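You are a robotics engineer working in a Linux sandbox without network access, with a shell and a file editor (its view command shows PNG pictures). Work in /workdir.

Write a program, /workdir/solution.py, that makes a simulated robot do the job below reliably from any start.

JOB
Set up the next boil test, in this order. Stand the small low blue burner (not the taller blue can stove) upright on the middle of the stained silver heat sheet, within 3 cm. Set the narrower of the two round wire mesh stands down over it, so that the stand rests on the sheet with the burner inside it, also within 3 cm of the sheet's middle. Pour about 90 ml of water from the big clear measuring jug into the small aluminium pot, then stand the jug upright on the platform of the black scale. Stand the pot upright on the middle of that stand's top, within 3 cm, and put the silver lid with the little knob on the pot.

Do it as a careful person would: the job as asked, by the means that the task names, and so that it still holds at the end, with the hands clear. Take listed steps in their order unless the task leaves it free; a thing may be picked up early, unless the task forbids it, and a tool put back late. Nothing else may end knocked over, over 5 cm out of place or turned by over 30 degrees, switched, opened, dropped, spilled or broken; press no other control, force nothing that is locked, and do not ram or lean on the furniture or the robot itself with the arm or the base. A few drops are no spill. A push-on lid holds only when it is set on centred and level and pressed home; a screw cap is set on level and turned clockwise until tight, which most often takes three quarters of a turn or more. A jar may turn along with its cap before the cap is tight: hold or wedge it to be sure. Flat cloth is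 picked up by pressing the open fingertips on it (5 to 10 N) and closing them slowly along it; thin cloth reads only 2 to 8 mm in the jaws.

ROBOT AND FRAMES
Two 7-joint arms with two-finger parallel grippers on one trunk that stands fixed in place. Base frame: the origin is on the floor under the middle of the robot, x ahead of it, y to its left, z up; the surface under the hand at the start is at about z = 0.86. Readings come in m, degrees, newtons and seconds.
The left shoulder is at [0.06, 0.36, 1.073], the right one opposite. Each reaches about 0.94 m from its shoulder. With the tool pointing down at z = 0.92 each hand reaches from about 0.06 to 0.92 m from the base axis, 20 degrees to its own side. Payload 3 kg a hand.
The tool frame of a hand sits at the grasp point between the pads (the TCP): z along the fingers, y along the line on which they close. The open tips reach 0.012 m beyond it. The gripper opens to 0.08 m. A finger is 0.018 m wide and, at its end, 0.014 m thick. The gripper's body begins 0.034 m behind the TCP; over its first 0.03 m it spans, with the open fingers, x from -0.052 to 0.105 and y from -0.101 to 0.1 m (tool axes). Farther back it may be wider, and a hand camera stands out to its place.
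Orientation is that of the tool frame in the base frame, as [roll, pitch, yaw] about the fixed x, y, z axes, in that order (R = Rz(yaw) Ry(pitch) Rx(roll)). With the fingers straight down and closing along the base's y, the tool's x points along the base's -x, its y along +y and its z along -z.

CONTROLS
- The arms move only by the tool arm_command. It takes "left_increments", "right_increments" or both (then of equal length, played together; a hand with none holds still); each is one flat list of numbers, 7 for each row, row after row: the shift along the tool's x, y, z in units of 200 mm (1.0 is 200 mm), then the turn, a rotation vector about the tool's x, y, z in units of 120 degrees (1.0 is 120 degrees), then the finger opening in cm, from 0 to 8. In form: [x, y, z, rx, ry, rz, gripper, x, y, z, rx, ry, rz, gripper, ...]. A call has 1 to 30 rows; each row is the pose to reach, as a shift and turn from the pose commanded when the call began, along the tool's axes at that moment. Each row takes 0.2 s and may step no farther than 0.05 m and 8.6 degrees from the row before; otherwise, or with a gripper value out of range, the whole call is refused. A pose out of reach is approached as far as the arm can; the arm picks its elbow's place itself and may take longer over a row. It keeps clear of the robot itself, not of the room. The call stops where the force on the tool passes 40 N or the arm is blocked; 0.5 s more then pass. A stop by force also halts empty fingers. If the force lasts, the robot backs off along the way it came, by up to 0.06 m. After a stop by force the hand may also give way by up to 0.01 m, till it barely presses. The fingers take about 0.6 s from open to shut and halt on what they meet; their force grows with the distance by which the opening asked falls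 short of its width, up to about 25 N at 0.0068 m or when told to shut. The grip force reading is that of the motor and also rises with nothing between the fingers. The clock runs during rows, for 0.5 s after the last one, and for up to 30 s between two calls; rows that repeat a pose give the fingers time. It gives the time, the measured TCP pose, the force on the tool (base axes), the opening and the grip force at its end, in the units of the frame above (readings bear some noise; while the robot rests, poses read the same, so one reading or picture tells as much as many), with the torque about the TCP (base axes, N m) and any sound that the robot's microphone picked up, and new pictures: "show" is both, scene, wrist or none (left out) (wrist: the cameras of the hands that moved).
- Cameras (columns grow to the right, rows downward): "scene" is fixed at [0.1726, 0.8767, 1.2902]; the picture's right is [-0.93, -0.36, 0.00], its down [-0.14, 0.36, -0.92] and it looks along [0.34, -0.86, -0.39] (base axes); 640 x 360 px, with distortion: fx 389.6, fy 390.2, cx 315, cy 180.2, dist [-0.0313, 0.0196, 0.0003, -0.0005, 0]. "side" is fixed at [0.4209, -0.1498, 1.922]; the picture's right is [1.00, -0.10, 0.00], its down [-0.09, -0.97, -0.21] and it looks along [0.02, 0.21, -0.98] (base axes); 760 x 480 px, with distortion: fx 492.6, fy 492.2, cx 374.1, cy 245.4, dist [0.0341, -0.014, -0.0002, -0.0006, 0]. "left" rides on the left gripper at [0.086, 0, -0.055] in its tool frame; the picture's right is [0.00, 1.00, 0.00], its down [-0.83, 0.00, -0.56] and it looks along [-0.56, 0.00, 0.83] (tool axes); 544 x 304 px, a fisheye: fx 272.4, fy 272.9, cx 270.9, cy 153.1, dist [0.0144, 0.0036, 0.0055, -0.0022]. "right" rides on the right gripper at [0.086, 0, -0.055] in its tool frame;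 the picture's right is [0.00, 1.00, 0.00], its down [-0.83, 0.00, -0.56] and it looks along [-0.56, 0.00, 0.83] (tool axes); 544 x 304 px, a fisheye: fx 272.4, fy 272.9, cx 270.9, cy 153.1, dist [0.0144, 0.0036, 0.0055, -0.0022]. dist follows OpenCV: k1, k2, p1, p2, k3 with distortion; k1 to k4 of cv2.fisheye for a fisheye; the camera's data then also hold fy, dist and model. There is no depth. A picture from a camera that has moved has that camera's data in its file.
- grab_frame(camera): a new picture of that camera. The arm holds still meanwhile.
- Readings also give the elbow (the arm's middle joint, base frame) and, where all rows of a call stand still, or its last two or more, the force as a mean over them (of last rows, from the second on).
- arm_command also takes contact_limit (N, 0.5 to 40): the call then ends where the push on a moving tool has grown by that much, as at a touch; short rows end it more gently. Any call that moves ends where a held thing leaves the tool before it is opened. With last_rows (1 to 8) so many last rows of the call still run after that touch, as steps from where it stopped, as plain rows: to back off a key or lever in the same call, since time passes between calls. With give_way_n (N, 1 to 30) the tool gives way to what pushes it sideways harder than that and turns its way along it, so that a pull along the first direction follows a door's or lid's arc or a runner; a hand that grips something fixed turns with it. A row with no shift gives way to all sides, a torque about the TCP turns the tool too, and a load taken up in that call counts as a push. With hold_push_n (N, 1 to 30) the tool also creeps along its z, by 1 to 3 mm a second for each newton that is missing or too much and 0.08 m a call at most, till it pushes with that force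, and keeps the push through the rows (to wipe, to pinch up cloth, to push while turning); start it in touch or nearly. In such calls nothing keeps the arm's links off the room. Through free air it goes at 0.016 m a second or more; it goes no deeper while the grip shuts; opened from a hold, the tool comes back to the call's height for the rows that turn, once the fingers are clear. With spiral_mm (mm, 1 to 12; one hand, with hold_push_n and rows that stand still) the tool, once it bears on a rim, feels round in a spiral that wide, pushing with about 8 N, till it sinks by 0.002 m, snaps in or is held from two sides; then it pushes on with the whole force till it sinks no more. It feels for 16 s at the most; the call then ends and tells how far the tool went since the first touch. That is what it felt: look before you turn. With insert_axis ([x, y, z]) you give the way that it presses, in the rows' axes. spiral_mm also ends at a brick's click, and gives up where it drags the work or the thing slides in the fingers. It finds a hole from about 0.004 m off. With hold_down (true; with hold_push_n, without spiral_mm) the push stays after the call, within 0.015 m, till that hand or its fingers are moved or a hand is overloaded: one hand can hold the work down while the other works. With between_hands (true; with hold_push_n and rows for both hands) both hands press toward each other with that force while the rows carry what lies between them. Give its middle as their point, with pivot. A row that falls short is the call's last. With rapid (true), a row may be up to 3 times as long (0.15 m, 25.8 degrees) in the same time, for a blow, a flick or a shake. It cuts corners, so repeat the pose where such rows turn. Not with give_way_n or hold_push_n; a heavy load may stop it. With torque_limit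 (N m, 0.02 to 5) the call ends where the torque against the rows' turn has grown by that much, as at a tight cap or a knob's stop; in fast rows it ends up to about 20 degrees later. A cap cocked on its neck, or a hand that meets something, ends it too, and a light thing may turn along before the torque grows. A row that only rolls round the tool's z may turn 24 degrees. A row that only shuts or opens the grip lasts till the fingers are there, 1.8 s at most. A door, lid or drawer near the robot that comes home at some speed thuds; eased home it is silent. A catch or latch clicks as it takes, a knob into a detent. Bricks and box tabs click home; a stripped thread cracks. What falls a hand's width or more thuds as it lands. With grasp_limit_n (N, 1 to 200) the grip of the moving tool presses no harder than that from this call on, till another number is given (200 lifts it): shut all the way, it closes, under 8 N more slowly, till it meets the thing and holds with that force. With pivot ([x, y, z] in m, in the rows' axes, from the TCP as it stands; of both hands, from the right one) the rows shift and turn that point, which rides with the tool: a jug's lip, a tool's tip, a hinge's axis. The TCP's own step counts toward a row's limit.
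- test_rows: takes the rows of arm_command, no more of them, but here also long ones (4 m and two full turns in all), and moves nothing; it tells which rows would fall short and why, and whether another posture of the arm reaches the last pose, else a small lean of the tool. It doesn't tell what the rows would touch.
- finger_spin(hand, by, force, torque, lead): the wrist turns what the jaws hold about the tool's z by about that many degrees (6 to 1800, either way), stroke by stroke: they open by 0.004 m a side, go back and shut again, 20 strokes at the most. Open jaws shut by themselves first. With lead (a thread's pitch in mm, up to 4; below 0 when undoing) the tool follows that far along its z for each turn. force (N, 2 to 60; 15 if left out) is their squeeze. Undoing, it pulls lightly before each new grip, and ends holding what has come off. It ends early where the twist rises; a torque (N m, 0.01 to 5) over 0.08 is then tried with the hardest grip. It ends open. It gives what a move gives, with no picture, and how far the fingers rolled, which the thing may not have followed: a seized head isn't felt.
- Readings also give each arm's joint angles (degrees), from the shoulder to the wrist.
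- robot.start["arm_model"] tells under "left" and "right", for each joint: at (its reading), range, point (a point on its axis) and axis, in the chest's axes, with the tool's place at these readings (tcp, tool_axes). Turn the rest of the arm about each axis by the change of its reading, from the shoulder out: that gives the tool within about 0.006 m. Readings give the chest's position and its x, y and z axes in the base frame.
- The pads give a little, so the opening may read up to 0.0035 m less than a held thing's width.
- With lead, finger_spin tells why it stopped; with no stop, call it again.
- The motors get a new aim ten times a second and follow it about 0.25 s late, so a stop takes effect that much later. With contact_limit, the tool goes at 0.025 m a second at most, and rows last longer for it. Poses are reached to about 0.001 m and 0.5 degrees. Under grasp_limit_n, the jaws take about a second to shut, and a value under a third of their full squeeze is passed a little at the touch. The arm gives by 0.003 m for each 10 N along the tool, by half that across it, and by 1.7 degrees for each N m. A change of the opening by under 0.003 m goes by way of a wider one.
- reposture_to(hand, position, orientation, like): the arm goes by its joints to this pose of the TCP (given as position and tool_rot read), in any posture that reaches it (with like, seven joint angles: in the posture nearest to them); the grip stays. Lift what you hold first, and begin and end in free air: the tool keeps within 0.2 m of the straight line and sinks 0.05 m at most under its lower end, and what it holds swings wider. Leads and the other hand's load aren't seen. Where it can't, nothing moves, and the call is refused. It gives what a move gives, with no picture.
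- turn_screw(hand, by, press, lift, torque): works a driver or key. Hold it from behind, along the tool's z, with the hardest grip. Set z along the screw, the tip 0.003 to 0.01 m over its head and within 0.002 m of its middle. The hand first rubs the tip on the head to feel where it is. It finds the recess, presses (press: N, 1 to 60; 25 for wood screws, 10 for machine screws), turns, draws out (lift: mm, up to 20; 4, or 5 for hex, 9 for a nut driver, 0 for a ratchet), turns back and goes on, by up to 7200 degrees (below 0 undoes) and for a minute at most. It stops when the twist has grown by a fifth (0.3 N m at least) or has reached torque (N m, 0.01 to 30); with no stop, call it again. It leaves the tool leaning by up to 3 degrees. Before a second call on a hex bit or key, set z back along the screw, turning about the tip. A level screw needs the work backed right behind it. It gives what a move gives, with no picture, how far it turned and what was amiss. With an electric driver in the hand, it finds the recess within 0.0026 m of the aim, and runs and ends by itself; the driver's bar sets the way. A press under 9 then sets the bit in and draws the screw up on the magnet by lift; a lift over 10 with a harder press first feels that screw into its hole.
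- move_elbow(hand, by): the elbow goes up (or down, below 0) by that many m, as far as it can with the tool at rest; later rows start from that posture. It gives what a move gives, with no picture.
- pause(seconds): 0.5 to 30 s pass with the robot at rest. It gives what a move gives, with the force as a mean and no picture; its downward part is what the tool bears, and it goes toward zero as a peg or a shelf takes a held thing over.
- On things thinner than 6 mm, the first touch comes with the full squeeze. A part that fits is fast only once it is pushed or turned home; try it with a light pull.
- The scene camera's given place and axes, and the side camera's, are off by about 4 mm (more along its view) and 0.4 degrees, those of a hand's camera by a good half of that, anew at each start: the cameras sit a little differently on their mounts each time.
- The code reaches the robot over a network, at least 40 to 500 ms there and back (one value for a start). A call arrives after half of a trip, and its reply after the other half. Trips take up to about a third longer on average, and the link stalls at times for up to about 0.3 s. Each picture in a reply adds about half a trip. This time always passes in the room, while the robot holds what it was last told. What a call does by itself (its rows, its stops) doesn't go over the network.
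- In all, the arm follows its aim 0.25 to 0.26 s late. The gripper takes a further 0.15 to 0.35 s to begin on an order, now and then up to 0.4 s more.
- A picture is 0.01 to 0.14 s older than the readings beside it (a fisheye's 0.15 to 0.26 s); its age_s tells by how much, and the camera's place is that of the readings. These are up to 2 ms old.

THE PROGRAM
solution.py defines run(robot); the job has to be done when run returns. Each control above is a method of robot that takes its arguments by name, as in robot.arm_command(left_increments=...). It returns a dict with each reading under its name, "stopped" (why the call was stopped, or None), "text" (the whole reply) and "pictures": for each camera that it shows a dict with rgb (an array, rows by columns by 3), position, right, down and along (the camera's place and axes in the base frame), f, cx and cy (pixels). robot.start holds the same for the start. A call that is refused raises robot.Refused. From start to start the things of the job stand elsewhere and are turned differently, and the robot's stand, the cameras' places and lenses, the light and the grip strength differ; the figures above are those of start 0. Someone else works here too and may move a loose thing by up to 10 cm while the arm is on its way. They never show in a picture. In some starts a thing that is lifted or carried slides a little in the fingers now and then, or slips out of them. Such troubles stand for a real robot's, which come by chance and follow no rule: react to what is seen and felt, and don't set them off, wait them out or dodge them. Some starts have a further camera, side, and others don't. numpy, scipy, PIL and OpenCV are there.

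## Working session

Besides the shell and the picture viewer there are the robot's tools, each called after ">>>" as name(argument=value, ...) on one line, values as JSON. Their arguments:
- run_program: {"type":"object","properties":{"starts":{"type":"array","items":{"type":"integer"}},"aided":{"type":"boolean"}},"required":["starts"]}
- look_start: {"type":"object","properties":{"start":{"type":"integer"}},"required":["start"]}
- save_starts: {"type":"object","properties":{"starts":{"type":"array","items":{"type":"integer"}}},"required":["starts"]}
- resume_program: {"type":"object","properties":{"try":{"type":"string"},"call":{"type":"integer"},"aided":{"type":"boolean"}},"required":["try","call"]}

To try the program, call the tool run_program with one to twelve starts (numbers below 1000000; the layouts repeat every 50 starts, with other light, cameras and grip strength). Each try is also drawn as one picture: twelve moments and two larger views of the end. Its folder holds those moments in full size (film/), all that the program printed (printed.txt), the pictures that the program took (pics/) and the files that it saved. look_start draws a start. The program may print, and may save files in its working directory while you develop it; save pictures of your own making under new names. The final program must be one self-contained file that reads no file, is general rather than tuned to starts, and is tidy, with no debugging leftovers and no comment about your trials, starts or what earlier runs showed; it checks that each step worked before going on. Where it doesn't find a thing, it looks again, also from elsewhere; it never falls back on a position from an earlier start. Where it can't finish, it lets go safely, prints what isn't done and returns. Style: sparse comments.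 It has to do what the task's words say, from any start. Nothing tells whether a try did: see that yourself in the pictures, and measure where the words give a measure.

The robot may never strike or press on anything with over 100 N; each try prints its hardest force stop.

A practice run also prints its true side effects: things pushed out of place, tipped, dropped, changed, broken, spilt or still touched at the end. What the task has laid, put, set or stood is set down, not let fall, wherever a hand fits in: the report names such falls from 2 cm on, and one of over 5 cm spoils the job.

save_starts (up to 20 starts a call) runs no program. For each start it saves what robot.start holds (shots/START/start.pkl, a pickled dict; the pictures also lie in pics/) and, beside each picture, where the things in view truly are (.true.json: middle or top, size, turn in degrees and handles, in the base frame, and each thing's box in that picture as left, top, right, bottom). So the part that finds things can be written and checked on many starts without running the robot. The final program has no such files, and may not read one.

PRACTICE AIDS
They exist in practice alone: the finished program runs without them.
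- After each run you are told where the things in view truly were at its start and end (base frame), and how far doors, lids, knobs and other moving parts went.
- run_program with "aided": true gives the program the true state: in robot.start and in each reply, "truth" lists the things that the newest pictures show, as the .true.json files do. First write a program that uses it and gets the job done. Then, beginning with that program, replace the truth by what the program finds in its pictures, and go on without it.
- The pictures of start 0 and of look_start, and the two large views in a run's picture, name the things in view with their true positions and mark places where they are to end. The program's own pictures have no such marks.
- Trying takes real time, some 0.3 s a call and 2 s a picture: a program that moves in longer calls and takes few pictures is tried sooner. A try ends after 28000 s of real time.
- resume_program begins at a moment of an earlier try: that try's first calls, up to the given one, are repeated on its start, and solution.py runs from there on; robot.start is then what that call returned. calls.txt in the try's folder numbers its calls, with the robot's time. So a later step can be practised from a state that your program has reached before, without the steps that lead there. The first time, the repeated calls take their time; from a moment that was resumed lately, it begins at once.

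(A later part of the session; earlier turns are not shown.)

>>> run_program(starts=[35,26], aided=true)

```text
start 35: the program ran to its end; ended at 189 s after 63 calls; force stops 0; side effects: none; picture: runs/019_start35/film.png
truly, at the start (base frame, m): small blue burner middle [0.421, 0.154, 0.871], turned -93.0 degrees; aluminium heat sheet middle [0.744, 0.229, 0.861], turned -90.0 degrees; small mesh pot stand middle [0.789, 0.268, 0.88], turned -62.0 degrees; water jug middle [0.534, 0.075, 0.932], turned 98.0 degrees; aluminium pot middle [0.761, 0.163, 0.891], turned -90.0 degrees; scale platform top [0.562, -0.22, 0.878], turned -90.0 degrees; small mesh pot stand top top [0.789, 0.268, 0.898], turned -90.0 degrees; aluminium pot lid middle [0.399, 0.239, 0.87], turned 159.0 degrees; scale power button middle [0.482, -0.177, 0.876], slid to -0.0 (shut 0.0, open 0.002); black digital scale middle [0.54, -0.22, 0.869], turned -90.0 degrees; white bottle cap middle [0.79, -0.145, 0.867], turned -90.0 degrees; enamel mug middle [0.75, -0.27, 0.9], turned -120.0 degrees; scale tare button middle [0.482, -0.263, 0.876], slid to -0.0 (shut 0.0, open 0.002); teaspoon middle [0.655, -0.3, 0.867], turned -87.0 degrees; thermometer probe middle [0.906, 0.122, 0.981], turned -90.0 degrees; kit bin lid middle [0.988, -0.025, 1.023], turned to -0.0 degrees (shut 0.0, open 110.0)
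truly, at the end (base frame, m): small blue burner middle [0.421, 0.154, 0.871], turned -93.0 degrees; aluminium heat sheet middle [0.744, 0.229, 0.861], turned -90.0 degrees; small mesh pot stand middle [0.789, 0.268, 0.88], turned -62.0 degrees; water jug middle [0.533, 0.076, 0.932], turned 96.0 degrees; aluminium pot middle [0.761, 0.163, 0.891], turned -90.0 degrees; scale platform top [0.562, -0.22, 0.878], turned -90.0 degrees; small mesh pot stand top top [0.789, 0.268, 0.898], turned -90.0 degrees; aluminium pot lid middle [0.399, 0.239, 0.87], turned 159.0 degrees; scale power button middle [0.482, -0.177, 0.876], slid to -0.0 (shut 0.0, open 0.002); black digital scale middle [0.54, -0.22, 0.869], turned -90.0 degrees; thermometer probe middle [0.906, 0.122, 0.981], turned -90.0 degrees; scale tare button middle [0.482, -0.263, 0.876], slid to -0.0 (shut 0.0, open 0.002); clear water bottle middle [0.902, 0.129, 0.958], turned -90.0 degrees; white bottle cap middle [0.79, -0.145, 0.867], turned -90.0 degrees; braided probe lead middle [0.913, 0.112, 0.937]; dark weighing dish middle [0.904, 0.018, 0.875], turned -90.0 degrees
truly, parts that move: scale power button slides from 0 (shut) to 2 (open) mm: -0 at the start, -0 to -0 on the way, -0 at the end; scale tare button slides from 0 (shut) to 2 (open) mm: -0 at the start, -0 to -0 on the way, -0 at the end; kit bin lid turns from 0 (shut) to 110 (open) degrees: -0 at the start, -0 to -0 on the way, -0 at the end
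189/427 end water 0.0 setbacks []

start 26: the program ran to its end; ended at 213 s after 64 calls; force stops 0; side effects: none; picture: runs/019_start26/film.png
truly, at the start (base frame, m): small blue burner middle [0.285, 0.31, 0.871], turned -85.0 degrees; aluminium heat sheet middle [0.644, 0.179, 0.861], turned -90.0 degrees; small mesh pot stand middle [0.689, 0.218, 0.88], turned -62.0 degrees; water jug middle [0.359, 0.035, 0.932], turned -72.0 degrees; aluminium pot middle [0.661, 0.113, 0.891], turned -90.0 degrees; scale platform top [0.462, -0.27, 0.878], turned -90.0 degrees; small mesh pot stand top top [0.689, 0.218, 0.898], turned -90.0 degrees; aluminium pot lid middle [0.464, 0.464, 0.87], turned -132.0 degrees; thermometer probe middle [0.806, 0.072, 0.981], turned -90.0 degrees; kit bin lid middle [0.888, -0.075, 1.023], turned to -0.0 degrees (shut 0.0, open 110.0); square mesh trivet middle [0.645, 0.445, 0.861], turned -82.0 degrees; white bottle cap middle [0.69, -0.195, 0.867], turned -90.0 degrees; clear water bottle middle [0.802, 0.079, 0.958], turned -90.0 degrees; braided probe lead middle [0.813, 0.062, 0.937]; scale power button middle [0.382, -0.227, 0.876], slid to -0.0 (shut 0.0, open 0.002); enamel mug middle [0.65, -0.32, 0.9], turned -120.0 degrees
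truly, at the end (base frame, m): small blue burner middle [0.285, 0.31, 0.871], turned -85.0 degrees; aluminium heat sheet middle [0.644, 0.179, 0.861], turned -90.0 degrees; small mesh pot stand middle [0.689, 0.218, 0.88], turned -62.0 degrees; water jug middle [0.359, 0.034, 0.932], turned -78.0 degrees; aluminium pot middle [0.661, 0.113, 0.891], turned -90.0 degrees; scale platform top [0.462, -0.27, 0.878], turned -90.0 degrees; small mesh pot stand top top [0.689, 0.218, 0.898], turned -90.0 degrees; aluminium pot lid middle [0.464, 0.464, 0.87], turned -132.0 degrees; scale power button middle [0.382, -0.227, 0.876], slid to -0.0 (shut 0.0, open 0.002); black digital scale middle [0.44, -0.27, 0.869], turned -90.0 degrees; scale tare button middle [0.382, -0.313, 0.876], slid to -0.0 (shut 0.0, open 0.002); white bottle cap middle [0.69, -0.195, 0.867], turned -90.0 degrees; lighter trigger middle [0.567, 0.64, 0.881], slid to -0.0 (shut 0.0, open 0.003); square mesh trivet middle [0.645, 0.445, 0.861], turned -82.0 degrees; thermometer probe middle [0.806, 0.072, 0.981], turned -90.0 degrees; clear water bottle middle [0.802, 0.079, 0.958], turned -90.0 degrees
truly, parts that move: kit bin lid turns from 0 (shut) to 110 (open) degrees: -0 at the start, -0 to -0 on the way, -0 at the end; scale power button slides from 0 (shut) to 2 (open) mm: -0 at the start, -0 to -0 on the way, -0 at the end; lighter trigger slides from 0 (shut) to 3 (open) mm: -0 at the start, -0 to -0 on the way, -0 at the end; scale tare button slides from 0 (shut) to 2 (open) mm: -0 at the start, -0 to -0 on the way, -0 at the end
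213/492 end water 0.0 setbacks []
```

```bash
cd /workdir/runs; for s in 35 26; do grep -E "PROBE|SETBACK|Error|Again|fingers|STOP" 019_start$s/dbg.txt | cut -c1-120 | sed 's/\/[0-9]* / /; s/PROBE//; s/  */ /g' | awk 'NR<8 || NR%3==0 || /up [0-9]|fing|STOP/'; done
```

```text
15 fingers 0 0.0044 None
18 lifted op 4.4 ff 32.7 [ -5.3 -39.4 45.3] tilt 1 yaw 99.0 [-24.4 -0.4 0. ]
24 up 28 op 4.4 ff 33.2 [ -5.5 -39.9 45.3] tilt 0 yaw 82.0 [-24.3 0.2 -2.1]
30 tipped op 4.4 ff 33.3 [ -6.1 -39.1 45.4] tilt 50 yaw 70.0 [-0.6 -1.6 -0.2]
36 upright op 4.4 ff 33.1 [ -6. -39.3 45.3] tilt 0 yaw 82.0 [-24. -1. -4.]
41 tipped op 4.4 ff 33.2 [ -6. -39.7 45.3] tilt 50 yaw 71.0 [ 4.1 -2.7 -1.4]
47 upright op 4.4 ff 32.8 [ -6.1 -39. 45.5] tilt 1 yaw 82.0 [-25. 2.3 1.8]
57 upright op 4.4 ff 33.0 [ -5.9 -39.6 45.5] tilt 1 yaw 82.0 [-23.1 -3.3 2.2]
72 tipped op 4.4 ff 32.9 [ -6.1 -39.6 44.8] tilt 50 yaw 70.0 [ 1.6 -0.4 -1.8]
87 upright op 4.4 ff 33.2 [ -6.3 -39.3 45. ] tilt 1 yaw 82.0 [-22.1 -3.1 1.2]
100 up 0 op 4.4 ff 32.5 [ -5.9 -39.5 45.2] tilt 0 yaw 110.0 [-27.6 1.6 1.9]
118 tipped op 4.4 ff 33.2 [ -4.8 -39.6 45.5] tilt 50 yaw 110.0 [ 4.8 10.5 8.7]
134 upright op 4.4 ff 33.1 [ -5. -39.9 45.3] tilt 1 yaw 110.0 [-26.9 -0.6 0.9]
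148 tipped op 4.4 ff 32.1 [ -5.4 -39.1 45.6] tilt 50 yaw 111.0 [ 5.3 12.9 9.1]
164 upright op 4.4 ff 32.8 [ -5.3 -39.4 45.1] tilt 1 yaw 110.0 [-24.1 0.6 -2. ]
186 fingers 0.036 0.0359 None
23 fingers 0 0.0044 None
26 lifted op 4.4 ff 40.7 [ -5.9 -39.7 45.2] tilt 1 yaw -71.0 [-21.8 -5.5 -1.6]
37 up 28 op 4.4 ff 40.8 [ -5.3 -39.5 44.8] tilt 1 yaw 81.0 [-22.8 1.9 1. ]
44 tipped op 4.4 ff 41.3 [ -6. -39.4 44.3] tilt 50 yaw 69.0 [5.4 1.2 2.8]
52 upright op 4.4 ff 41.0 [ -6. -39.6 45.5] tilt 1 yaw 81.0 [-24. 2.8 2.8]
57 tipped op 4.4 ff 41.3 [ -5.6 -39.5 44.6] tilt 50 yaw 69.0 [ 3.2 -0. 0. ]
62 upright op 4.4 ff 41.2 [ -6.2 -39.8 45.4] tilt 1 yaw 81.0 [-23.7 -1.7 -1.8]
72 upright op 4.0 ff 41.3 [ -8.6 -39.8 45.1] tilt 4 yaw 79.0 [-25. 2.3 1.8]
88 tipped op 4.0 ff 41.0 [ -9.1 -39.9 44.8] tilt 50 yaw 66.0 [6.3 2.9 1.6]
104 upright op 4.0 ff 41.6 [ -9.1 -39.8 45. ] tilt 4 yaw 79.0 [-21.5 1.2 -2. ]
118 up 0 op 4.0 ff 40.4 [ -8.8 -40. 45.6] tilt 4 yaw 107.0 [-22.7 2.1 -1.1]
137 tipped op 4.0 ff 40.5 [ -8.5 -40.6 45.9] tilt 52 yaw 107.0 [ 3.3 13.1 10.3]
153 upright op 4.0 ff 40.9 [ -8.6 -39.6 46.1] tilt 3 yaw 108.0 [-24. -0.9 -0.9]
168 tipped op 4.0 ff 40.7 [ -8. -40.1 45.1] tilt 52 yaw 107.0 [7.3 9.1 8.9]
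184 upright op 2.9 ff 41.0 [ -6.7 -39.9 46.1] tilt 1 yaw 104.0 [-22.7 0.5 -2.1]
209 fingers 0.036 0.0358 None
```

```bash
cd /workdir/dev; ls; cat mk.sh; wc -l core.py view.py fit.py eyes.py job.py aid.py; cat core.py
```

```text
aid.py
base.py
col.py
core.py
e1.py
e2.py
e3.py
e4.py
e5.py
e6.py
e7.py
e8.py
eyes.py
fit.py
geo.py
job.py
lib.py
ls.py
mk.sh
mont.py
mounts.pkl
old
p1.py
p10.py
p11.py
p2.py
p3.py
p4.py
p5.py
p6.py
p7.py
p8.py
p9.py
sm.sh
t1.py
t10.py
t11.py
t12.py
t13.py
t14.py
t2.py
t3.py
t4.py
t5.py
t6.py
t7.py
t8.py
t9.py
view.py
w1.py
w2.py
x1.py
x2.py
x3.py
#!/bin/bash
cd /workdir/dev
cat core.py view.py fit.py eyes.py job.py "$@" > ../solution.py
python3 -c "import sys; sys.path.insert(0,'/workdir'); import solution" && python3 -m pyflakes ../solution.py 2>/dev/null | head; wc -l ../solution.py
  265 core.py
  121 view.py
  166 fit.py
   80 eyes.py
  553 job.py
   79 aid.py
 1264 total
"""Sets up the boil test: burner, mesh stand, 90 ml of water, jug on the scale, pot and lid."""
from copy import copy
from dataclasses import dataclass, field, replace

import cv2
import numpy as np
from scipy.optimize import least_squares
from scipy.spatial.transform import Rotation

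TABLE = 0.86
SHEET = TABLE + 0.002
PLATFORM = TABLE + 0.018
UP = np.array([0.0, 0.0, 1.0])
SHOULDERS = {'left': np.array([0.06, 0.36]), 'right': np.array([0.06, -0.36])}


    """A step did not go as planned and has to be thought over."""


class Trouble(Exception):
    """The job cannot go on."""


# Geometry

def norm(v):
    return np.linalg.norm(v, axis=-1)


def apart(a, b):
    return norm(a[..., :2] - b[..., :2])


def heading(degrees):
    a = np.radians(degrees)
    return np.stack([np.cos(a), np.sin(a), 0 * a], -1)


def azimuth(v):
    return np.degrees(np.arctan2(v[..., 1], v[..., 0]))


def wrap(degrees, period=360):
    return (degrees + period / 2) % period - period / 2


def turn(axis, degrees):
    return Rotation.from_rotvec(np.asarray(axis, float) * degrees, degrees=True).as_matrix()


def angle(R, S):
    return np.degrees(Rotation.from_matrix(R.T @ S).magnitude())


def down(yaw, pitch=0):
    """Tool axes with the fingers down, swung toward the heading yaw by pitch."""
    return turn(UP, yaw) @ turn([0, 1, 0], -pitch) @ np.diag([-1.0, 1.0, -1.0])


def at(point, z):
    return np.array([point[0], point[1], z])


def ring(r, z, count=24):
    return r * heading(np.arange(count) * 360 / count) + z * UP


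# Upright cylinders that cover each thing: (distance from its axis along its heading, radius, height)
COLUMNS = {
    'burner': [(0, 0.025, 0.022)],
    'lid': [(0, 0.034, 0.021)],
    'pot': [(0, 0.034, 0.059), (0.042, 0.009, 0.050)],
    'stand': [(-0.0075, 0.028, 0.037), (0.0075, 0.028, 0.037)],
    'jug': [(0, 0.060, 0.145), (0.085, 0.020, 0.145), (-0.060, 0.014, 0.145)],
    'scale': [(0, 0.085, 0.0), (-0.047, 0.085, 0.0)],
}


@dataclass
class Thing:
    name: str
    base: np.ndarray
    yaw: float = 0.0
    lean: np.ndarray = field(default_factory=lambda: np.zeros(2))

    @property
    def pose(self):
        return np.array([*self.base, self.yaw, *self.lean])

    @property
    def axes(self):
        return turn([*self.lean, 0], 1) @ turn(UP, self.yaw)

    @property
    def top(self):
        return self.base + COLUMNS[self.name][0][2] * UP

    def columns(self):
        return [(self.base + out * heading(self.yaw), r, h) for out, r, h in COLUMNS[self.name]]

    def outline(self):
        local = [[out, 0, 0] + ring(r, z) for out, r, h in COLUMNS[self.name] for z in (0, h)]
        return self.base + np.concatenate(local) @ self.axes.T


def posed(name, pose):
    return Thing(name, pose[:3], pose[3], pose[4:])


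def hand_points(opening):
    """Points on the fingers, body, camera and wrist in the tool frame."""
    half = opening / 2
    finger = [(half, 0.012), (half + 0.014, 0.012), (half + 0.024, -0.015)]
    points = [(x, s * y, z) for x in (-0.009, 0.009) for s in (-1, 1) for y, z in finger]
    points += [(x, y, -0.034) for x in (-0.024, 0.024) for y in np.linspace(-0.102, 0.102, 9)]
    points += [(x, y, -0.045) for x in (-0.053, 0.07, 0.11) for y in (-0.018, 0.018)]
    return np.concatenate([points, ring(0.06, -0.09, 8)])


def clearance(points, things, margin=0.0):
    """Least gap between points (last two axes) and things that are widened by margin."""
    gap = np.ones(points.shape[:-2])
    for thing in things:
        for foot, r, h in thing.columns():
            each = np.maximum(apart(points, foot) - r - margin, points[..., 2] - foot[2] - h)
            gap = np.minimum(gap, each.min(-1))
    return gap


def headroom(points, things, gap, margin=0.0):
    """How far points (last two axes) have to rise to pass over the things by gap."""
    rise = np.full(points.shape[:-2], -1.0)
    for thing in things:
        for foot, r, h in thing.columns():
            each = np.where(apart(points, foot) < r + gap + margin, foot[2] + h + gap - points[..., 2], -1)
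            rise = np.maximum(rise, each.max(-1))
    return rise


# The arms

@dataclass
class Load:
    """A held thing: its base and axes in the tool frame."""
    name: str
    offset: np.ndarray
    axes: np.ndarray


class Arm:
    """One arm, moved by poses in the base frame."""

    def __init__(self, robot, side):
        self.robot, self.side = robot, side
        self.reading = robot.start
        self.opening = 0.08
        self.load = None
        self.p, self.R = self.measured()
        self.yaw = self.reachable_yaw(azimuth(-self.R[:, 0]), self.p)

    def read(self, name):
        return np.array(self.reading[f'{self.side}_{name}'])

    def measured(self):
        return self.read('position'), Rotation.from_euler('xyz', self.read('tool_rot'), degrees=True).as_matrix()

    def bearing(self, point):
        return azimuth(point[..., :2] - SHOULDERS[self.side])

    def wrist_angle(self, yaw, point):
        """Last joint's angle from the middle of its range, with the fingers down."""
        return (yaw - self.bearing(point)) * (1 if self.side == 'left' else -1) + 45

    def reachable_yaw(self, yaw, point):
        return min((wrap(yaw) + k for k in (-360, 0, 360)), key=lambda a: abs(self.wrist_angle(a, point)))

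    def take(self, thing):
        here, axes = self.measured()
        self.load = Load(thing.name, axes.T @ (thing.base - here), axes.T @ thing.axes)

    def carried(self):
        here, axes = self.measured()
        own = axes @ self.load.axes
        lean = np.degrees(np.arcsin([-own[1, 2], own[0, 2]]))
        return Thing(self.load.name, here + axes @ self.load.offset, azimuth(own[:, 0]), lean)

    def level(self, yaw):
        """Tool axes at this yaw that hold the load upright."""
        up = down(yaw) @ self.load.axes[:, 2]
        return Rotation.align_vectors([UP], [up])[0].as_matrix() @ down(yaw)

    def rows(self, poses):
        rows = []
        for p, R in poses:
            spin = Rotation.from_matrix(self.R.T @ R).as_rotvec(degrees=True)
            rows += [*(self.R.T @ (p - self.p) / 0.2), *(spin / 120), 100 * self.opening]
        return {f'{self.side}_increments': [float(v) for v in rows]}

    def follow(self, poses, **options):
        """Runs through the poses and returns why it stopped short, or None."""
        for first in range(0, len(poses), 30):
            part = poses[first:first + 30]
            self.reading = self.robot.arm_command(**self.rows(part), **options)
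            self.p, self.R = part[-1]
            here, axes = self.measured()
            stopped = self.reading['stopped']
            if not stopped and (norm(here - self.p) > 0.012 or angle(axes, self.R) > 4):
                stopped = 'fell short'
            if stopped:
                self.p, self.R = here, axes
                return stopped
        return None

    def attempt(self, p=None, R=None, yaw=None, step=0.035, swing=7.0, **options):
        """Straight move that eases in and out; with yaw, the wrist turns to it the way that its range allows."""
        p = self.p if p is None else np.asarray(p, float)
        spin = 0.0 if yaw is None else yaw - self.yaw
        if R is None:
            R = self.R if yaw is None else down(yaw)
        rest = Rotation.from_matrix(self.R.T @ turn(UP, -spin) @ R).as_rotvec(degrees=True)
        rows = max(norm(p - self.p) / step, (abs(spin) + norm(rest)) / swing)
        count = np.arange(1, int(rows) + 4)
        speed = np.minimum(1, np.minimum(count, count[::-1]) / 3)
        while speed.sum() < rows:
            speed = np.insert(speed, len(speed) // 2, 1.0)
        shares = np.cumsum(speed) / speed.sum()
        poses = [(self.p + (p - self.p) * s, turn(UP, spin * s) @ self.R @ turn(rest, s)) for s in shares]
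        stopped = self.follow(poses, **options)
        if stopped:
            spin *= shares[np.argmin([angle(S, self.R) + 1e3 * norm(q - self.p) for q, S in poses])]
        self.yaw += spin
        return stopped

    def move(self, *args, **options):
        stopped = self.attempt(*args, **options)
        if stopped:
            raise Again(f'the {self.side} arm stopped: {stopped}')

    def settle(self, p, R=None, yaw=None):
        """Creeps to the pose until the measured one agrees."""
        R = self.R if R is None else R
        self.move(p, R, yaw, step=0.01, swing=4)
        for _ in range(2):
            here, axes = self.measured()
            if apart(here, p) < 0.0006 and angle(axes, R) < 0.6:
                break
            self.move(self.p + 0.6 * (p - here), R @ axes.T @ self.R, step=0.01)

    def rub_in(self):
        """Circles under a light push, so that a lid's skirt finds the opening."""
        radii = np.interp(np.arange(30), [0, 5, 22, 27], [0, 0.002, 0.002, 0])
        self.follow([(self.p + r * heading(30 * k), self.R) for k, r in enumerate(radii)], hold_push_n=2)
        self.p = self.measured()[0]

    def fingers(self, opening, force=200):
        self.opening = opening
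        self.follow([(self.p, self.R)] * 6, grasp_limit_n=force)

    def pause(self, seconds):
        self.reading = self.robot.pause(seconds=seconds)

    def weigh(self, seconds):
        self.pause(seconds)
        return -self.read('mean force')[2]
```

```bash
cd /workdir/dev; sed -n 1,420p job.py
```

```text
# The job

@dataclass
class Grip:
    """Where the fingers take a thing, how wide it is there, and their opening and squeeze."""
    height: float
    width: float
    opening: float
    force: float
    out: float = 0.0
    around: float = 0.0
    flare: float = 0.0

    def spot(self, thing):
        return thing.base + self.out * heading(thing.yaw + self.around) + self.height * UP

    def axes(self, thing, yaw, pitch):
        return turn(heading(thing.yaw + self.around + 90), self.flare) @ down(yaw, pitch)


GRIPS = {
    'burner': Grip(0.017, 0.048, 0.072, 20),
    'stand': Grip(0.036, 0.055, 0.070, 10),
    'pot': Grip(0.042, 0.062, 0.080, 20),
    'lid': Grip(0.023, 0.014, 0.040, 15),
    'jug': Grip(0.115, 0.002, 0.036, 200, out=0.0567, around=28, flare=3.4),
}
HOVER = 0.065
YAWS = np.arange(-240, 130, 5.0)
JUG_LIP = np.array([-0.0725, 0.0, 0.145])
JUG_SKIN = np.concatenate([[JUG_LIP], ring(0.018, 0), ring(0.035, 0),
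                           *(ring(0.051 + 0.06 * z, z) for z in np.linspace(0, 0.145, 15))])
WATER = 90.0
ML_PER_DEGREE = 22.0
NEWTONS_PER_ML = 0.00981

# Tilts of the jug: where its weight stops twisting it in the fingers, where it starts to run, and its sag in them
BALANCE, BRIM, SAG = 46.0, 58.5, 3.0
TILTS = np.concatenate([np.linspace(0, BALANCE, 21), np.arange(BALANCE + 0.4, 55, 0.4), np.arange(55, 72, 0.2)])


def aim(target, distance, yaw, pitch):
    """The hand's pose that has its camera look at the target."""
    camera = np.array([0.086, 0, -0.055]) + distance * np.array([-0.56, 0, 0.83])
    return target - down(yaw, pitch) @ camera, yaw, pitch


class Job:
    def __init__(self, robot):
        self.robot = robot
        self.left, self.right = Arm(robot, 'left'), Arm(robot, 'right')
        self.eyes = Eyes(robot)
        self.things, self.origins, self.missing = {}, {}, set()
        self.overview = []
        self.water, self.brim, self.full_weight = 0.0, BRIM, None
        self.surveyed = self.poured = False

    @property
    def middle(self):
        return self.eyes.sheet.base

    def others(self, *names):
        return [t for t in self.things.values() if t.name not in names]

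    def last_stood(self, name):
        return self.things.get(name) or self.origins[name][0]

    # Moving about

    def travel(self, arm, p, yaw, pitch=0, gap=0.015):
        """Goes to a pose; a load stays as low as the things on the way allow, an empty hand keeps well above them."""
        points, step, margin = hand_points(arm.read('opening')), 0.035, 0.0
        if arm.load:
            here, axes = arm.measured()
            points, step = np.concatenate([points, (arm.carried().outline() - here) @ axes]), 0.02
        elif apart(p, arm.p) > 0.1:
            margin = 0.08
        R, spin = arm.level(yaw) if arm.load else down(yaw, pitch), yaw - arm.yaw
        shares = np.linspace(0, 1, 50)
        sweep = np.array([points @ ((1 - s) * arm.R + s * turn(UP, -spin) @ R).T @ turn(UP, spin * s).T
                          + arm.p + (p - arm.p) * s for s in shares])
        rise = headroom(sweep, self.others(), gap, margin)
        if rise.max() > 0:
            z = np.max(rise + arm.p[2] + (p[2] - arm.p[2]) * shares)
            if z > arm.p[2]:
                arm.move(at(arm.p, z), step=step)
            arm.move(at(p, max(z, p[2])), R, yaw, step=step)
            if z <= p[2]:
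                return
        arm.move(p, R, yaw, step=step)

    def park(self, arm):
        p = np.array([0.36, 0.42 if arm is self.left else -0.42, 1.16])
        if norm(arm.p - p) > 0.02:
            self.travel(arm, p, 0)

    def use(self, arm, name=None):
        """Gets the other arm out of the way and frees the hands of all but the named thing."""
        other = self.right if arm is self.left else self.left
        self.put_back(other)
        self.park(other)
        if arm.load and arm.load.name != name:
            self.put_back(arm)

    def room(self, name, spots, yaws, opening):
        """Rates the left hand's yaws at each grip spot by the room round the hand and its wrist's travel."""
        points = np.array([hand_points(opening) @ down(yaw).T for yaw in yaws])
        gaps = clearance(points + spots[:, None, None], self.others(name))
        wrist = abs(self.left.wrist_angle(yaws, spots[:, None]))
        return np.where(wrist < 150, np.minimum(gaps, 0.02) - 2e-5 * wrist, -1)

    def roomy_yaw(self, name, base, near, yaws=YAWS, opening=None):
        grip = GRIPS[name]
        rating = self.room(name, base[None] + grip.height * UP, yaws, opening or grip.opening)[0]
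        return yaws[np.argmax(rating - 4e-5 * abs(yaws - near))]

    def free_spots(self, name):
        """Empty, level places in front of the sheet's middle, and how well the left hand gets at them."""
        x, y = np.meshgrid(np.arange(-0.34, -0.05, 0.015), np.arange(-0.36, 0.25, 0.015))
        spots = self.middle + np.stack([x, y, 0 * x], -1).reshape(-1, 3)
        spots[:, 2] = self.eyes.surface(spots)
        reach = apart(spots, SHOULDERS['left'])
        spots = spots[(reach > 0.36) & (reach < 0.72) & (apart(spots, self.middle) > 0.13)]
        spots = spots[(self.eyes.inset(spots) > 0.038) | self.eyes.bare(self.overview, spots)]
        gaps = clearance(spots[:, None], self.others(name))
        spots, gaps = spots[gaps > 0.06], gaps[gaps > 0.06]
        if not len(spots):
            raise Trouble(f'there is no room for the {name}')
        room = self.room(name, spots + GRIPS[name].height * UP, YAWS[::3], GRIPS[name].opening)
        return spots, np.percentile(room, 80, axis=1) + 0.3 * np.minimum(gaps, 0.10)

    # Looking

    def look(self, arm, name=None):
        """Takes a picture, measures the named thing in it and notes others that have been moved."""
        view = self.eyes.view(arm)
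        if arm.load and arm.load.name not in ('stand', 'jug'):
            view = view.without(arm.carried().outline())
        for thing in self.others('scale', name):
            stacked = any(apart(thing.base, t.base) < 0.02 for t in self.others(thing.name))
            if not stacked and view.shows(thing.outline()) > 0.9 and norm(view.origin - thing.base) < 0.35:
                if not self.eyes.confirm([view], thing):
                    self.note(self.seek_nearby(view, thing, 1.2) or thing)
        if name is None:
            return None
        thing = self.things[name]
        if name == 'stand' and 'burner' in self.things:
            view = view.without(self.things['burner'].outline())
        seen = self.eyes.confirm([view], thing) or self.seek_nearby(view, thing, 1.0)
        if seen is None:
            self.missing.add(name)
            raise Again(f'the {name} is not where it was')
        return self.note(seen)

    def seek_nearby(self, view, thing, strict):
        seen = self.eyes.seek([view], thing.name, thing.base[:2] + [[-0.13], [0.13]], thing.yaw, strict)
        return seen if seen and view.shows(seen.outline()) > 0.6 else None

    def vantages(self, arm, name):
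        side = 1 if arm is self.left else -1
        if name in self.things:
            base = self.things[name].base
            for swing in (0, -70 * side):
                yield aim(base, 0.33, arm.bearing(base) + swing, -15)
        for x, y, yaw in ((0.36, 0.22, 0), (0.48, 0.10, 0), (0.42, 0.40, -30), (0.55, 0.25, -70)):
            yield np.array([x, side * y, 1.17]), side * yaw, -12

    def search(self, name):
        arm = self.right if name in ('jug', 'scale') else self.left
        self.use(arm)
        views = []
        for vantage in self.vantages(arm, name):
            self.travel(arm, *vantage)
            views.append(self.eyes.view(arm))
            seen = self.eyes.seek(views[-2:], name) if len(views) > 1 else None
            if seen:
                self.note(seen)
                return
        raise Trouble(f'the {name} cannot be found')

    def note(self, thing):
        if thing.name == 'sheet':
            self.eyes.sheet = thing
        else:
            self.things[thing.name] = thing
        self.missing.discard(thing.name)
        return thing

    def spot(self, views, name):
        seen = self.eyes.seek(views, name)
        if seen:
            self.note(seen)
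        else:
            self.search(name)

    def survey(self):
        left, right, eyes = self.left, self.right, self.eyes
        right.move([0.36, -0.17, 1.2], down(0, -6), 0)
        left.move([0.35, 0.25, 1.17], down(0, -6), 0)
        lefts, rights = ([eyes.view(arm), eyes.view(Arm(self.robot, arm.side), self.robot.start['pictures'][arm.side])]
                         for arm in (left, right))
        self.spot(lefts + rights, 'sheet')
        self.spot(rights, 'scale')
        self.spot(lefts[:1] + rights, 'jug')
        self.park(left)
        for pose in (aim(self.things['scale'].base + [0, 0.05, 0], 0.3, 60, -10),
                     aim(self.things['jug'].base, 0.36, 0, -28)):
            self.travel(right, *pose)
            rights.append(eyes.view(right))
        self.park(right)
        for pose in (aim(self.middle, 0.27, 0, -8), aim(self.middle, 0.25, -80, -8)):
            self.travel(left, *pose)
            lefts.append(eyes.view(left))
        for views in (lefts, rights):
            calibrate(views, eyes.surface)
        self.overview = lefts + rights
        for views, thing in ((lefts, eyes.sheet), (rights, self.things['scale']), (rights, self.things['jug'])):
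            self.note(eyes.confirm(views, thing) or thing)
        for views, name in ((lefts[2:], 'pot'), (lefts[2:], 'stand'), (lefts[:2] + rights[:1], 'burner'),
                            (lefts[:2] + rights[:1], 'lid')):
            self.spot(views, name)
        self.surveyed = True

    # Picking up and setting down

    def slant(self, name):
        """Pitch of the hand that keeps the wrist clear of the shoulder when a thing stands very near it."""
        reach = apart(self.last_stood(name).base, SHOULDERS['left'])
        return -min(260 * (0.31 - reach), 30) if reach < 0.29 and name in ('burner', 'lid') else 0

    def grasp_yaw(self, arm, thing, near):
        if thing.name == 'jug':
            usual, mirrored = (arm.reachable_yaw(thing.yaw + GRIPS['jug'].around + s, thing.base) for s in (-90, 90))
            return usual if abs(arm.wrist_angle(usual, GRIPS['jug'].spot(thing))) < 145 else mirrored
        yaws = YAWS
        if thing.name == 'stand':
            yaws = wrap(thing.yaw) + np.array([-360, -180, 0, 180])
        elif thing.name == 'pot':
            yaws = yaws[abs(wrap(yaws - thing.yaw, 180)) < 40]
        elif self.slant(thing.name):
            yaws = yaws[abs(yaws - arm.bearing(thing.base)) < 25]
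        return self.roomy_yaw(thing.name, thing.base, near, yaws)

    def hold(self, arm, name, near=None):
        """Picks the thing up, with the hand's yaw near the given one if there is a choice."""
        self.use(arm, name)
        if arm.load:
            return
        grip, thing, pitch = GRIPS[name], self.things[name], self.slant(name)
        yaw = self.grasp_yaw(arm, thing, arm.bearing(thing.base) if near is None else near)
        arm.opening = grip.opening
        self.travel(arm, grip.spot(thing) + HOVER * UP, yaw, pitch)
        for doubt, above in ((0.015, 0.04), (0.003, 0.035)):
            seen = self.look(arm, name)
            spin = wrap(seen.yaw - thing.yaw, 180 if name == 'stand' else 360)
            if apart(seen.base, thing.base) > doubt or abs(spin) > 15:
                raise Again(f'the {name} has moved')
            thing, yaw = seen, yaw + spin * (name in ('stand', 'jug'))
            arm.settle(grip.spot(thing) + above * UP, grip.axes(thing, yaw, pitch), yaw)
        start = arm.p
        if not arm.attempt(start - above * UP, step=0.006, contact_limit=4):
            arm.fingers(0, grip.force)
            if abs(arm.read('opening') - grip.width) < 0.005:
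                arm.take(thing)
                self.origins[name] = self.things.pop(name), yaw
                arm.move(arm.p + 0.015 * UP, step=0.006)
                return self.regard_load(arm)
            arm.fingers(grip.opening)
        arm.move(start + 0.02 * UP, step=0.012)
        raise Again(f'the fingers missed the {name}')

    def has_lost_load(self, arm):
        """Tells whether the load has left the fingers, and if so marks it as missing."""
        if not arm.load or arm.read('opening') > 0.004:
            return False
        thing = arm.carried()
        self.things[thing.name] = Thing(thing.name, at(thing.base, TABLE), thing.yaw)
        self.missing.add(thing.name)
        arm.load = None
        arm.attempt(arm.p + HOVER * UP, step=0.015)
        return True

    def regard_load(self, arm):
        """Measures how the load hangs in the hand."""
        view = self.eyes.view(arm)
        name = arm.load.name
        if self.has_lost_load(arm):
            raise Again(f'the {name} slipped out')
        seen = self.eyes.held(view, arm.carried())
        if seen:
            arm.take(seen)

    def set_down(self, arm, base, yaw, above=0.01, opening=None):
        """Lowers the load till it stands with its base at the given point, and lets go."""
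        name = arm.load.name
        self.travel(arm, base - arm.level(yaw) @ arm.load.offset + (above + 0.005) * UP, yaw, gap=0.01)
        for _ in range(3):
            self.regard_load(arm)
            R = arm.level(yaw)
            arm.settle(base - R @ arm.load.offset + above * UP, R)
            start = arm.p
            touched = arm.attempt(start - (above + 0.015) * UP, step=0.003, contact_limit=2)
            if touched and arm.carried().base[2] < base[2] + (0.009 if name == 'jug' else 0.004):
                break
            arm.move(start + 0.005 * UP, step=0.006)
        else:
            raise Again(f'the {name} does not come to rest')
        if name == 'lid' and base[2] > PLATFORM:
            arm.rub_in()
        self.things[name] = Thing(name, base, arm.carried().yaw)
        arm.load = None
        arm.fingers(opening or GRIPS[name].opening)
        arm.move(arm.p + HOVER * UP, down(yaw), step=0.012)
        self.look(arm, name)

    def put_back(self, arm):
        if arm.load:
            thing, yaw = self.origins[arm.load.name]
            self.set_down(arm, thing.base, yaw)

    def peek(self, arm, name, yaw, beyond, aside=0.0):
        """Brings the load above the named thing, but out of the camera's way, and measures where that stands."""
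        thing = self.things[name]
        inward = min((heading(yaw + s) for s in (-90, 90)), key=lambda way: way[0])
        base = thing.top + 0.02 * UP + beyond * heading(yaw) + aside * inward
        self.travel(arm, base - arm.level(yaw) @ arm.load.offset, yaw)
        seen = self.look(arm, name)
        if apart(seen.base, thing.base) > 0.005:
            raise Again(f'the {name} has moved')
        return seen

    # The steps

    def move_aside(self, name):
        arm = self.left
        self.hold(arm, name)
        spots, rating = self.free_spots(name)
        rating -= 0.05 * apart(spots, arm.p)
        if name == 'pot':
            rating += self.pouring_room(spots, 0.01)
        spot = spots[np.argmax(rating)]
        self.set_down(arm, spot, self.roomy_yaw(name, spot, arm.yaw))

    def fetch(self, name, near=None):
        """Takes a thing with the fingers straight down, if need be after setting it farther out."""
        if self.slant(name):
            self.move_aside(name)
        self.hold(self.left, name, near)

    def pouring_room(self, spots, slack):
        """Rates places for the pot; far below zero where the jug cannot pour into it."""
        fits = ((apart(spots, SHOULDERS['right']) < 0.70 - 2 * slack) & (apart(spots, self.middle) > 0.115 + slack)
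                & (spots[..., 0] < self.middle[0] - 0.05 - slack) & (spots[..., 2] < TABLE + 0.01))
        tail = spots - 0.13 * heading(self.right.bearing(spots) - 110)
        return np.where(fits, 0.2 * np.minimum(apart(tail, self.middle), 0.11), -10)

    def place_burner(self):
        arm = self.left
        away = at(self.middle - self.things['stand'].base, 0)
        if norm(away) < 0.048:
            return self.move_aside('stand')
        spot = self.middle + away / norm(away) * np.clip(0.066 - norm(away), 0, 0.014)
        yaw = self.roomy_yaw('burner', spot, -30, opening=0.06)
        self.fetch('burner', yaw)
        self.travel(arm, spot - 0.02 * heading(yaw) + 0.07 * UP, yaw)
        self.look(arm)
        if clearance(spot[None], self.others()) < 0.03:
            raise Again('the middle of the sheet is not free')
        self.set_down(arm, spot, yaw, opening=0.06)

    def place_stand(self):
        arm = self.left
        self.hold(arm, 'stand')
        self.set_down(arm, self.peek(arm, 'burner', arm.yaw, 0.035).base, arm.yaw, above=0.03)

    def pour_path(self, way, yaw):
        """A pose for each of the tilts toward the heading way: above the pot at first, then low with the lip over it."""
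        arm, load, pot = self.right, self.right.load, self.things['pot']
        axes = np.array([turn(heading(way + 90), tilt) @ arm.level(yaw) for tilt in TILTS])
        raised = np.interp(TILTS, [BALANCE, BALANCE + 6], [1, 0])
        lips = at(pot.base, 0) + np.outer(0.12 * raised - 0.008, heading(way)) - np.outer(0.04 * raised, heading(yaw))
        places = lips - axes @ (load.offset + load.axes @ JUG_LIP)
        skin = places[:, None] + (load.offset + JUG_SKIN @ load.axes.T) @ axes.transpose(0, 2, 1)
        floor = TABLE + 0.032 + 0.06 * raised
        heights = np.maximum(headroom(skin, self.others(), 0.02), floor - skin[..., 2].min(1))
        rows = np.arange(len(TILTS))
        heights = np.max(heights - 0.005 * abs(rows - rows[:, None]), 1)
        return list(zip(places + heights[:, None] * UP, axes))

    def tip(self, path, tilt):
        """Moves along the path to this tilt and returns the one measured."""
        arm = self.right
        start, end = np.argmin([angle(R, arm.R) for _, R in path]), np.argmin(abs(TILTS - tilt))
        stopped = arm.follow(path[start:end + 1] or path[end:start + 1][::-1])
        if stopped:
            raise Again(f'the pour was cut short: {stopped}')
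        return angle(path[0][1], arm.measured()[1])

    def splash(self, path, amount):
        goal = self.brim + amount / ML_PER_DEGREE
        for tilt in np.arange(goal - 0.5, goal + 1, 0.2):
            self.brim = self.tip(path, tilt)
            if self.brim > goal - 0.1:
                break
        self.right.pause(2)
        self.tip(path, BALANCE)

    def gauge(self):
        """Weighs the jug to learn how much has left it; the nearer the mark, the longer."""
        arm = self.right
        weights = [arm.weigh(30)]
        if self.full_weight is None:
            self.full_weight = np.mean(weights + [arm.weigh(30), arm.weigh(30)])
            return
        if self.full_weight - weights[0] > 0.2 * WATER * NEWTONS_PER_ML:
            weights.append(arm.weigh(30))
        if arm.read('opening') < 0.004:
            raise Again('the jug slipped out')
```

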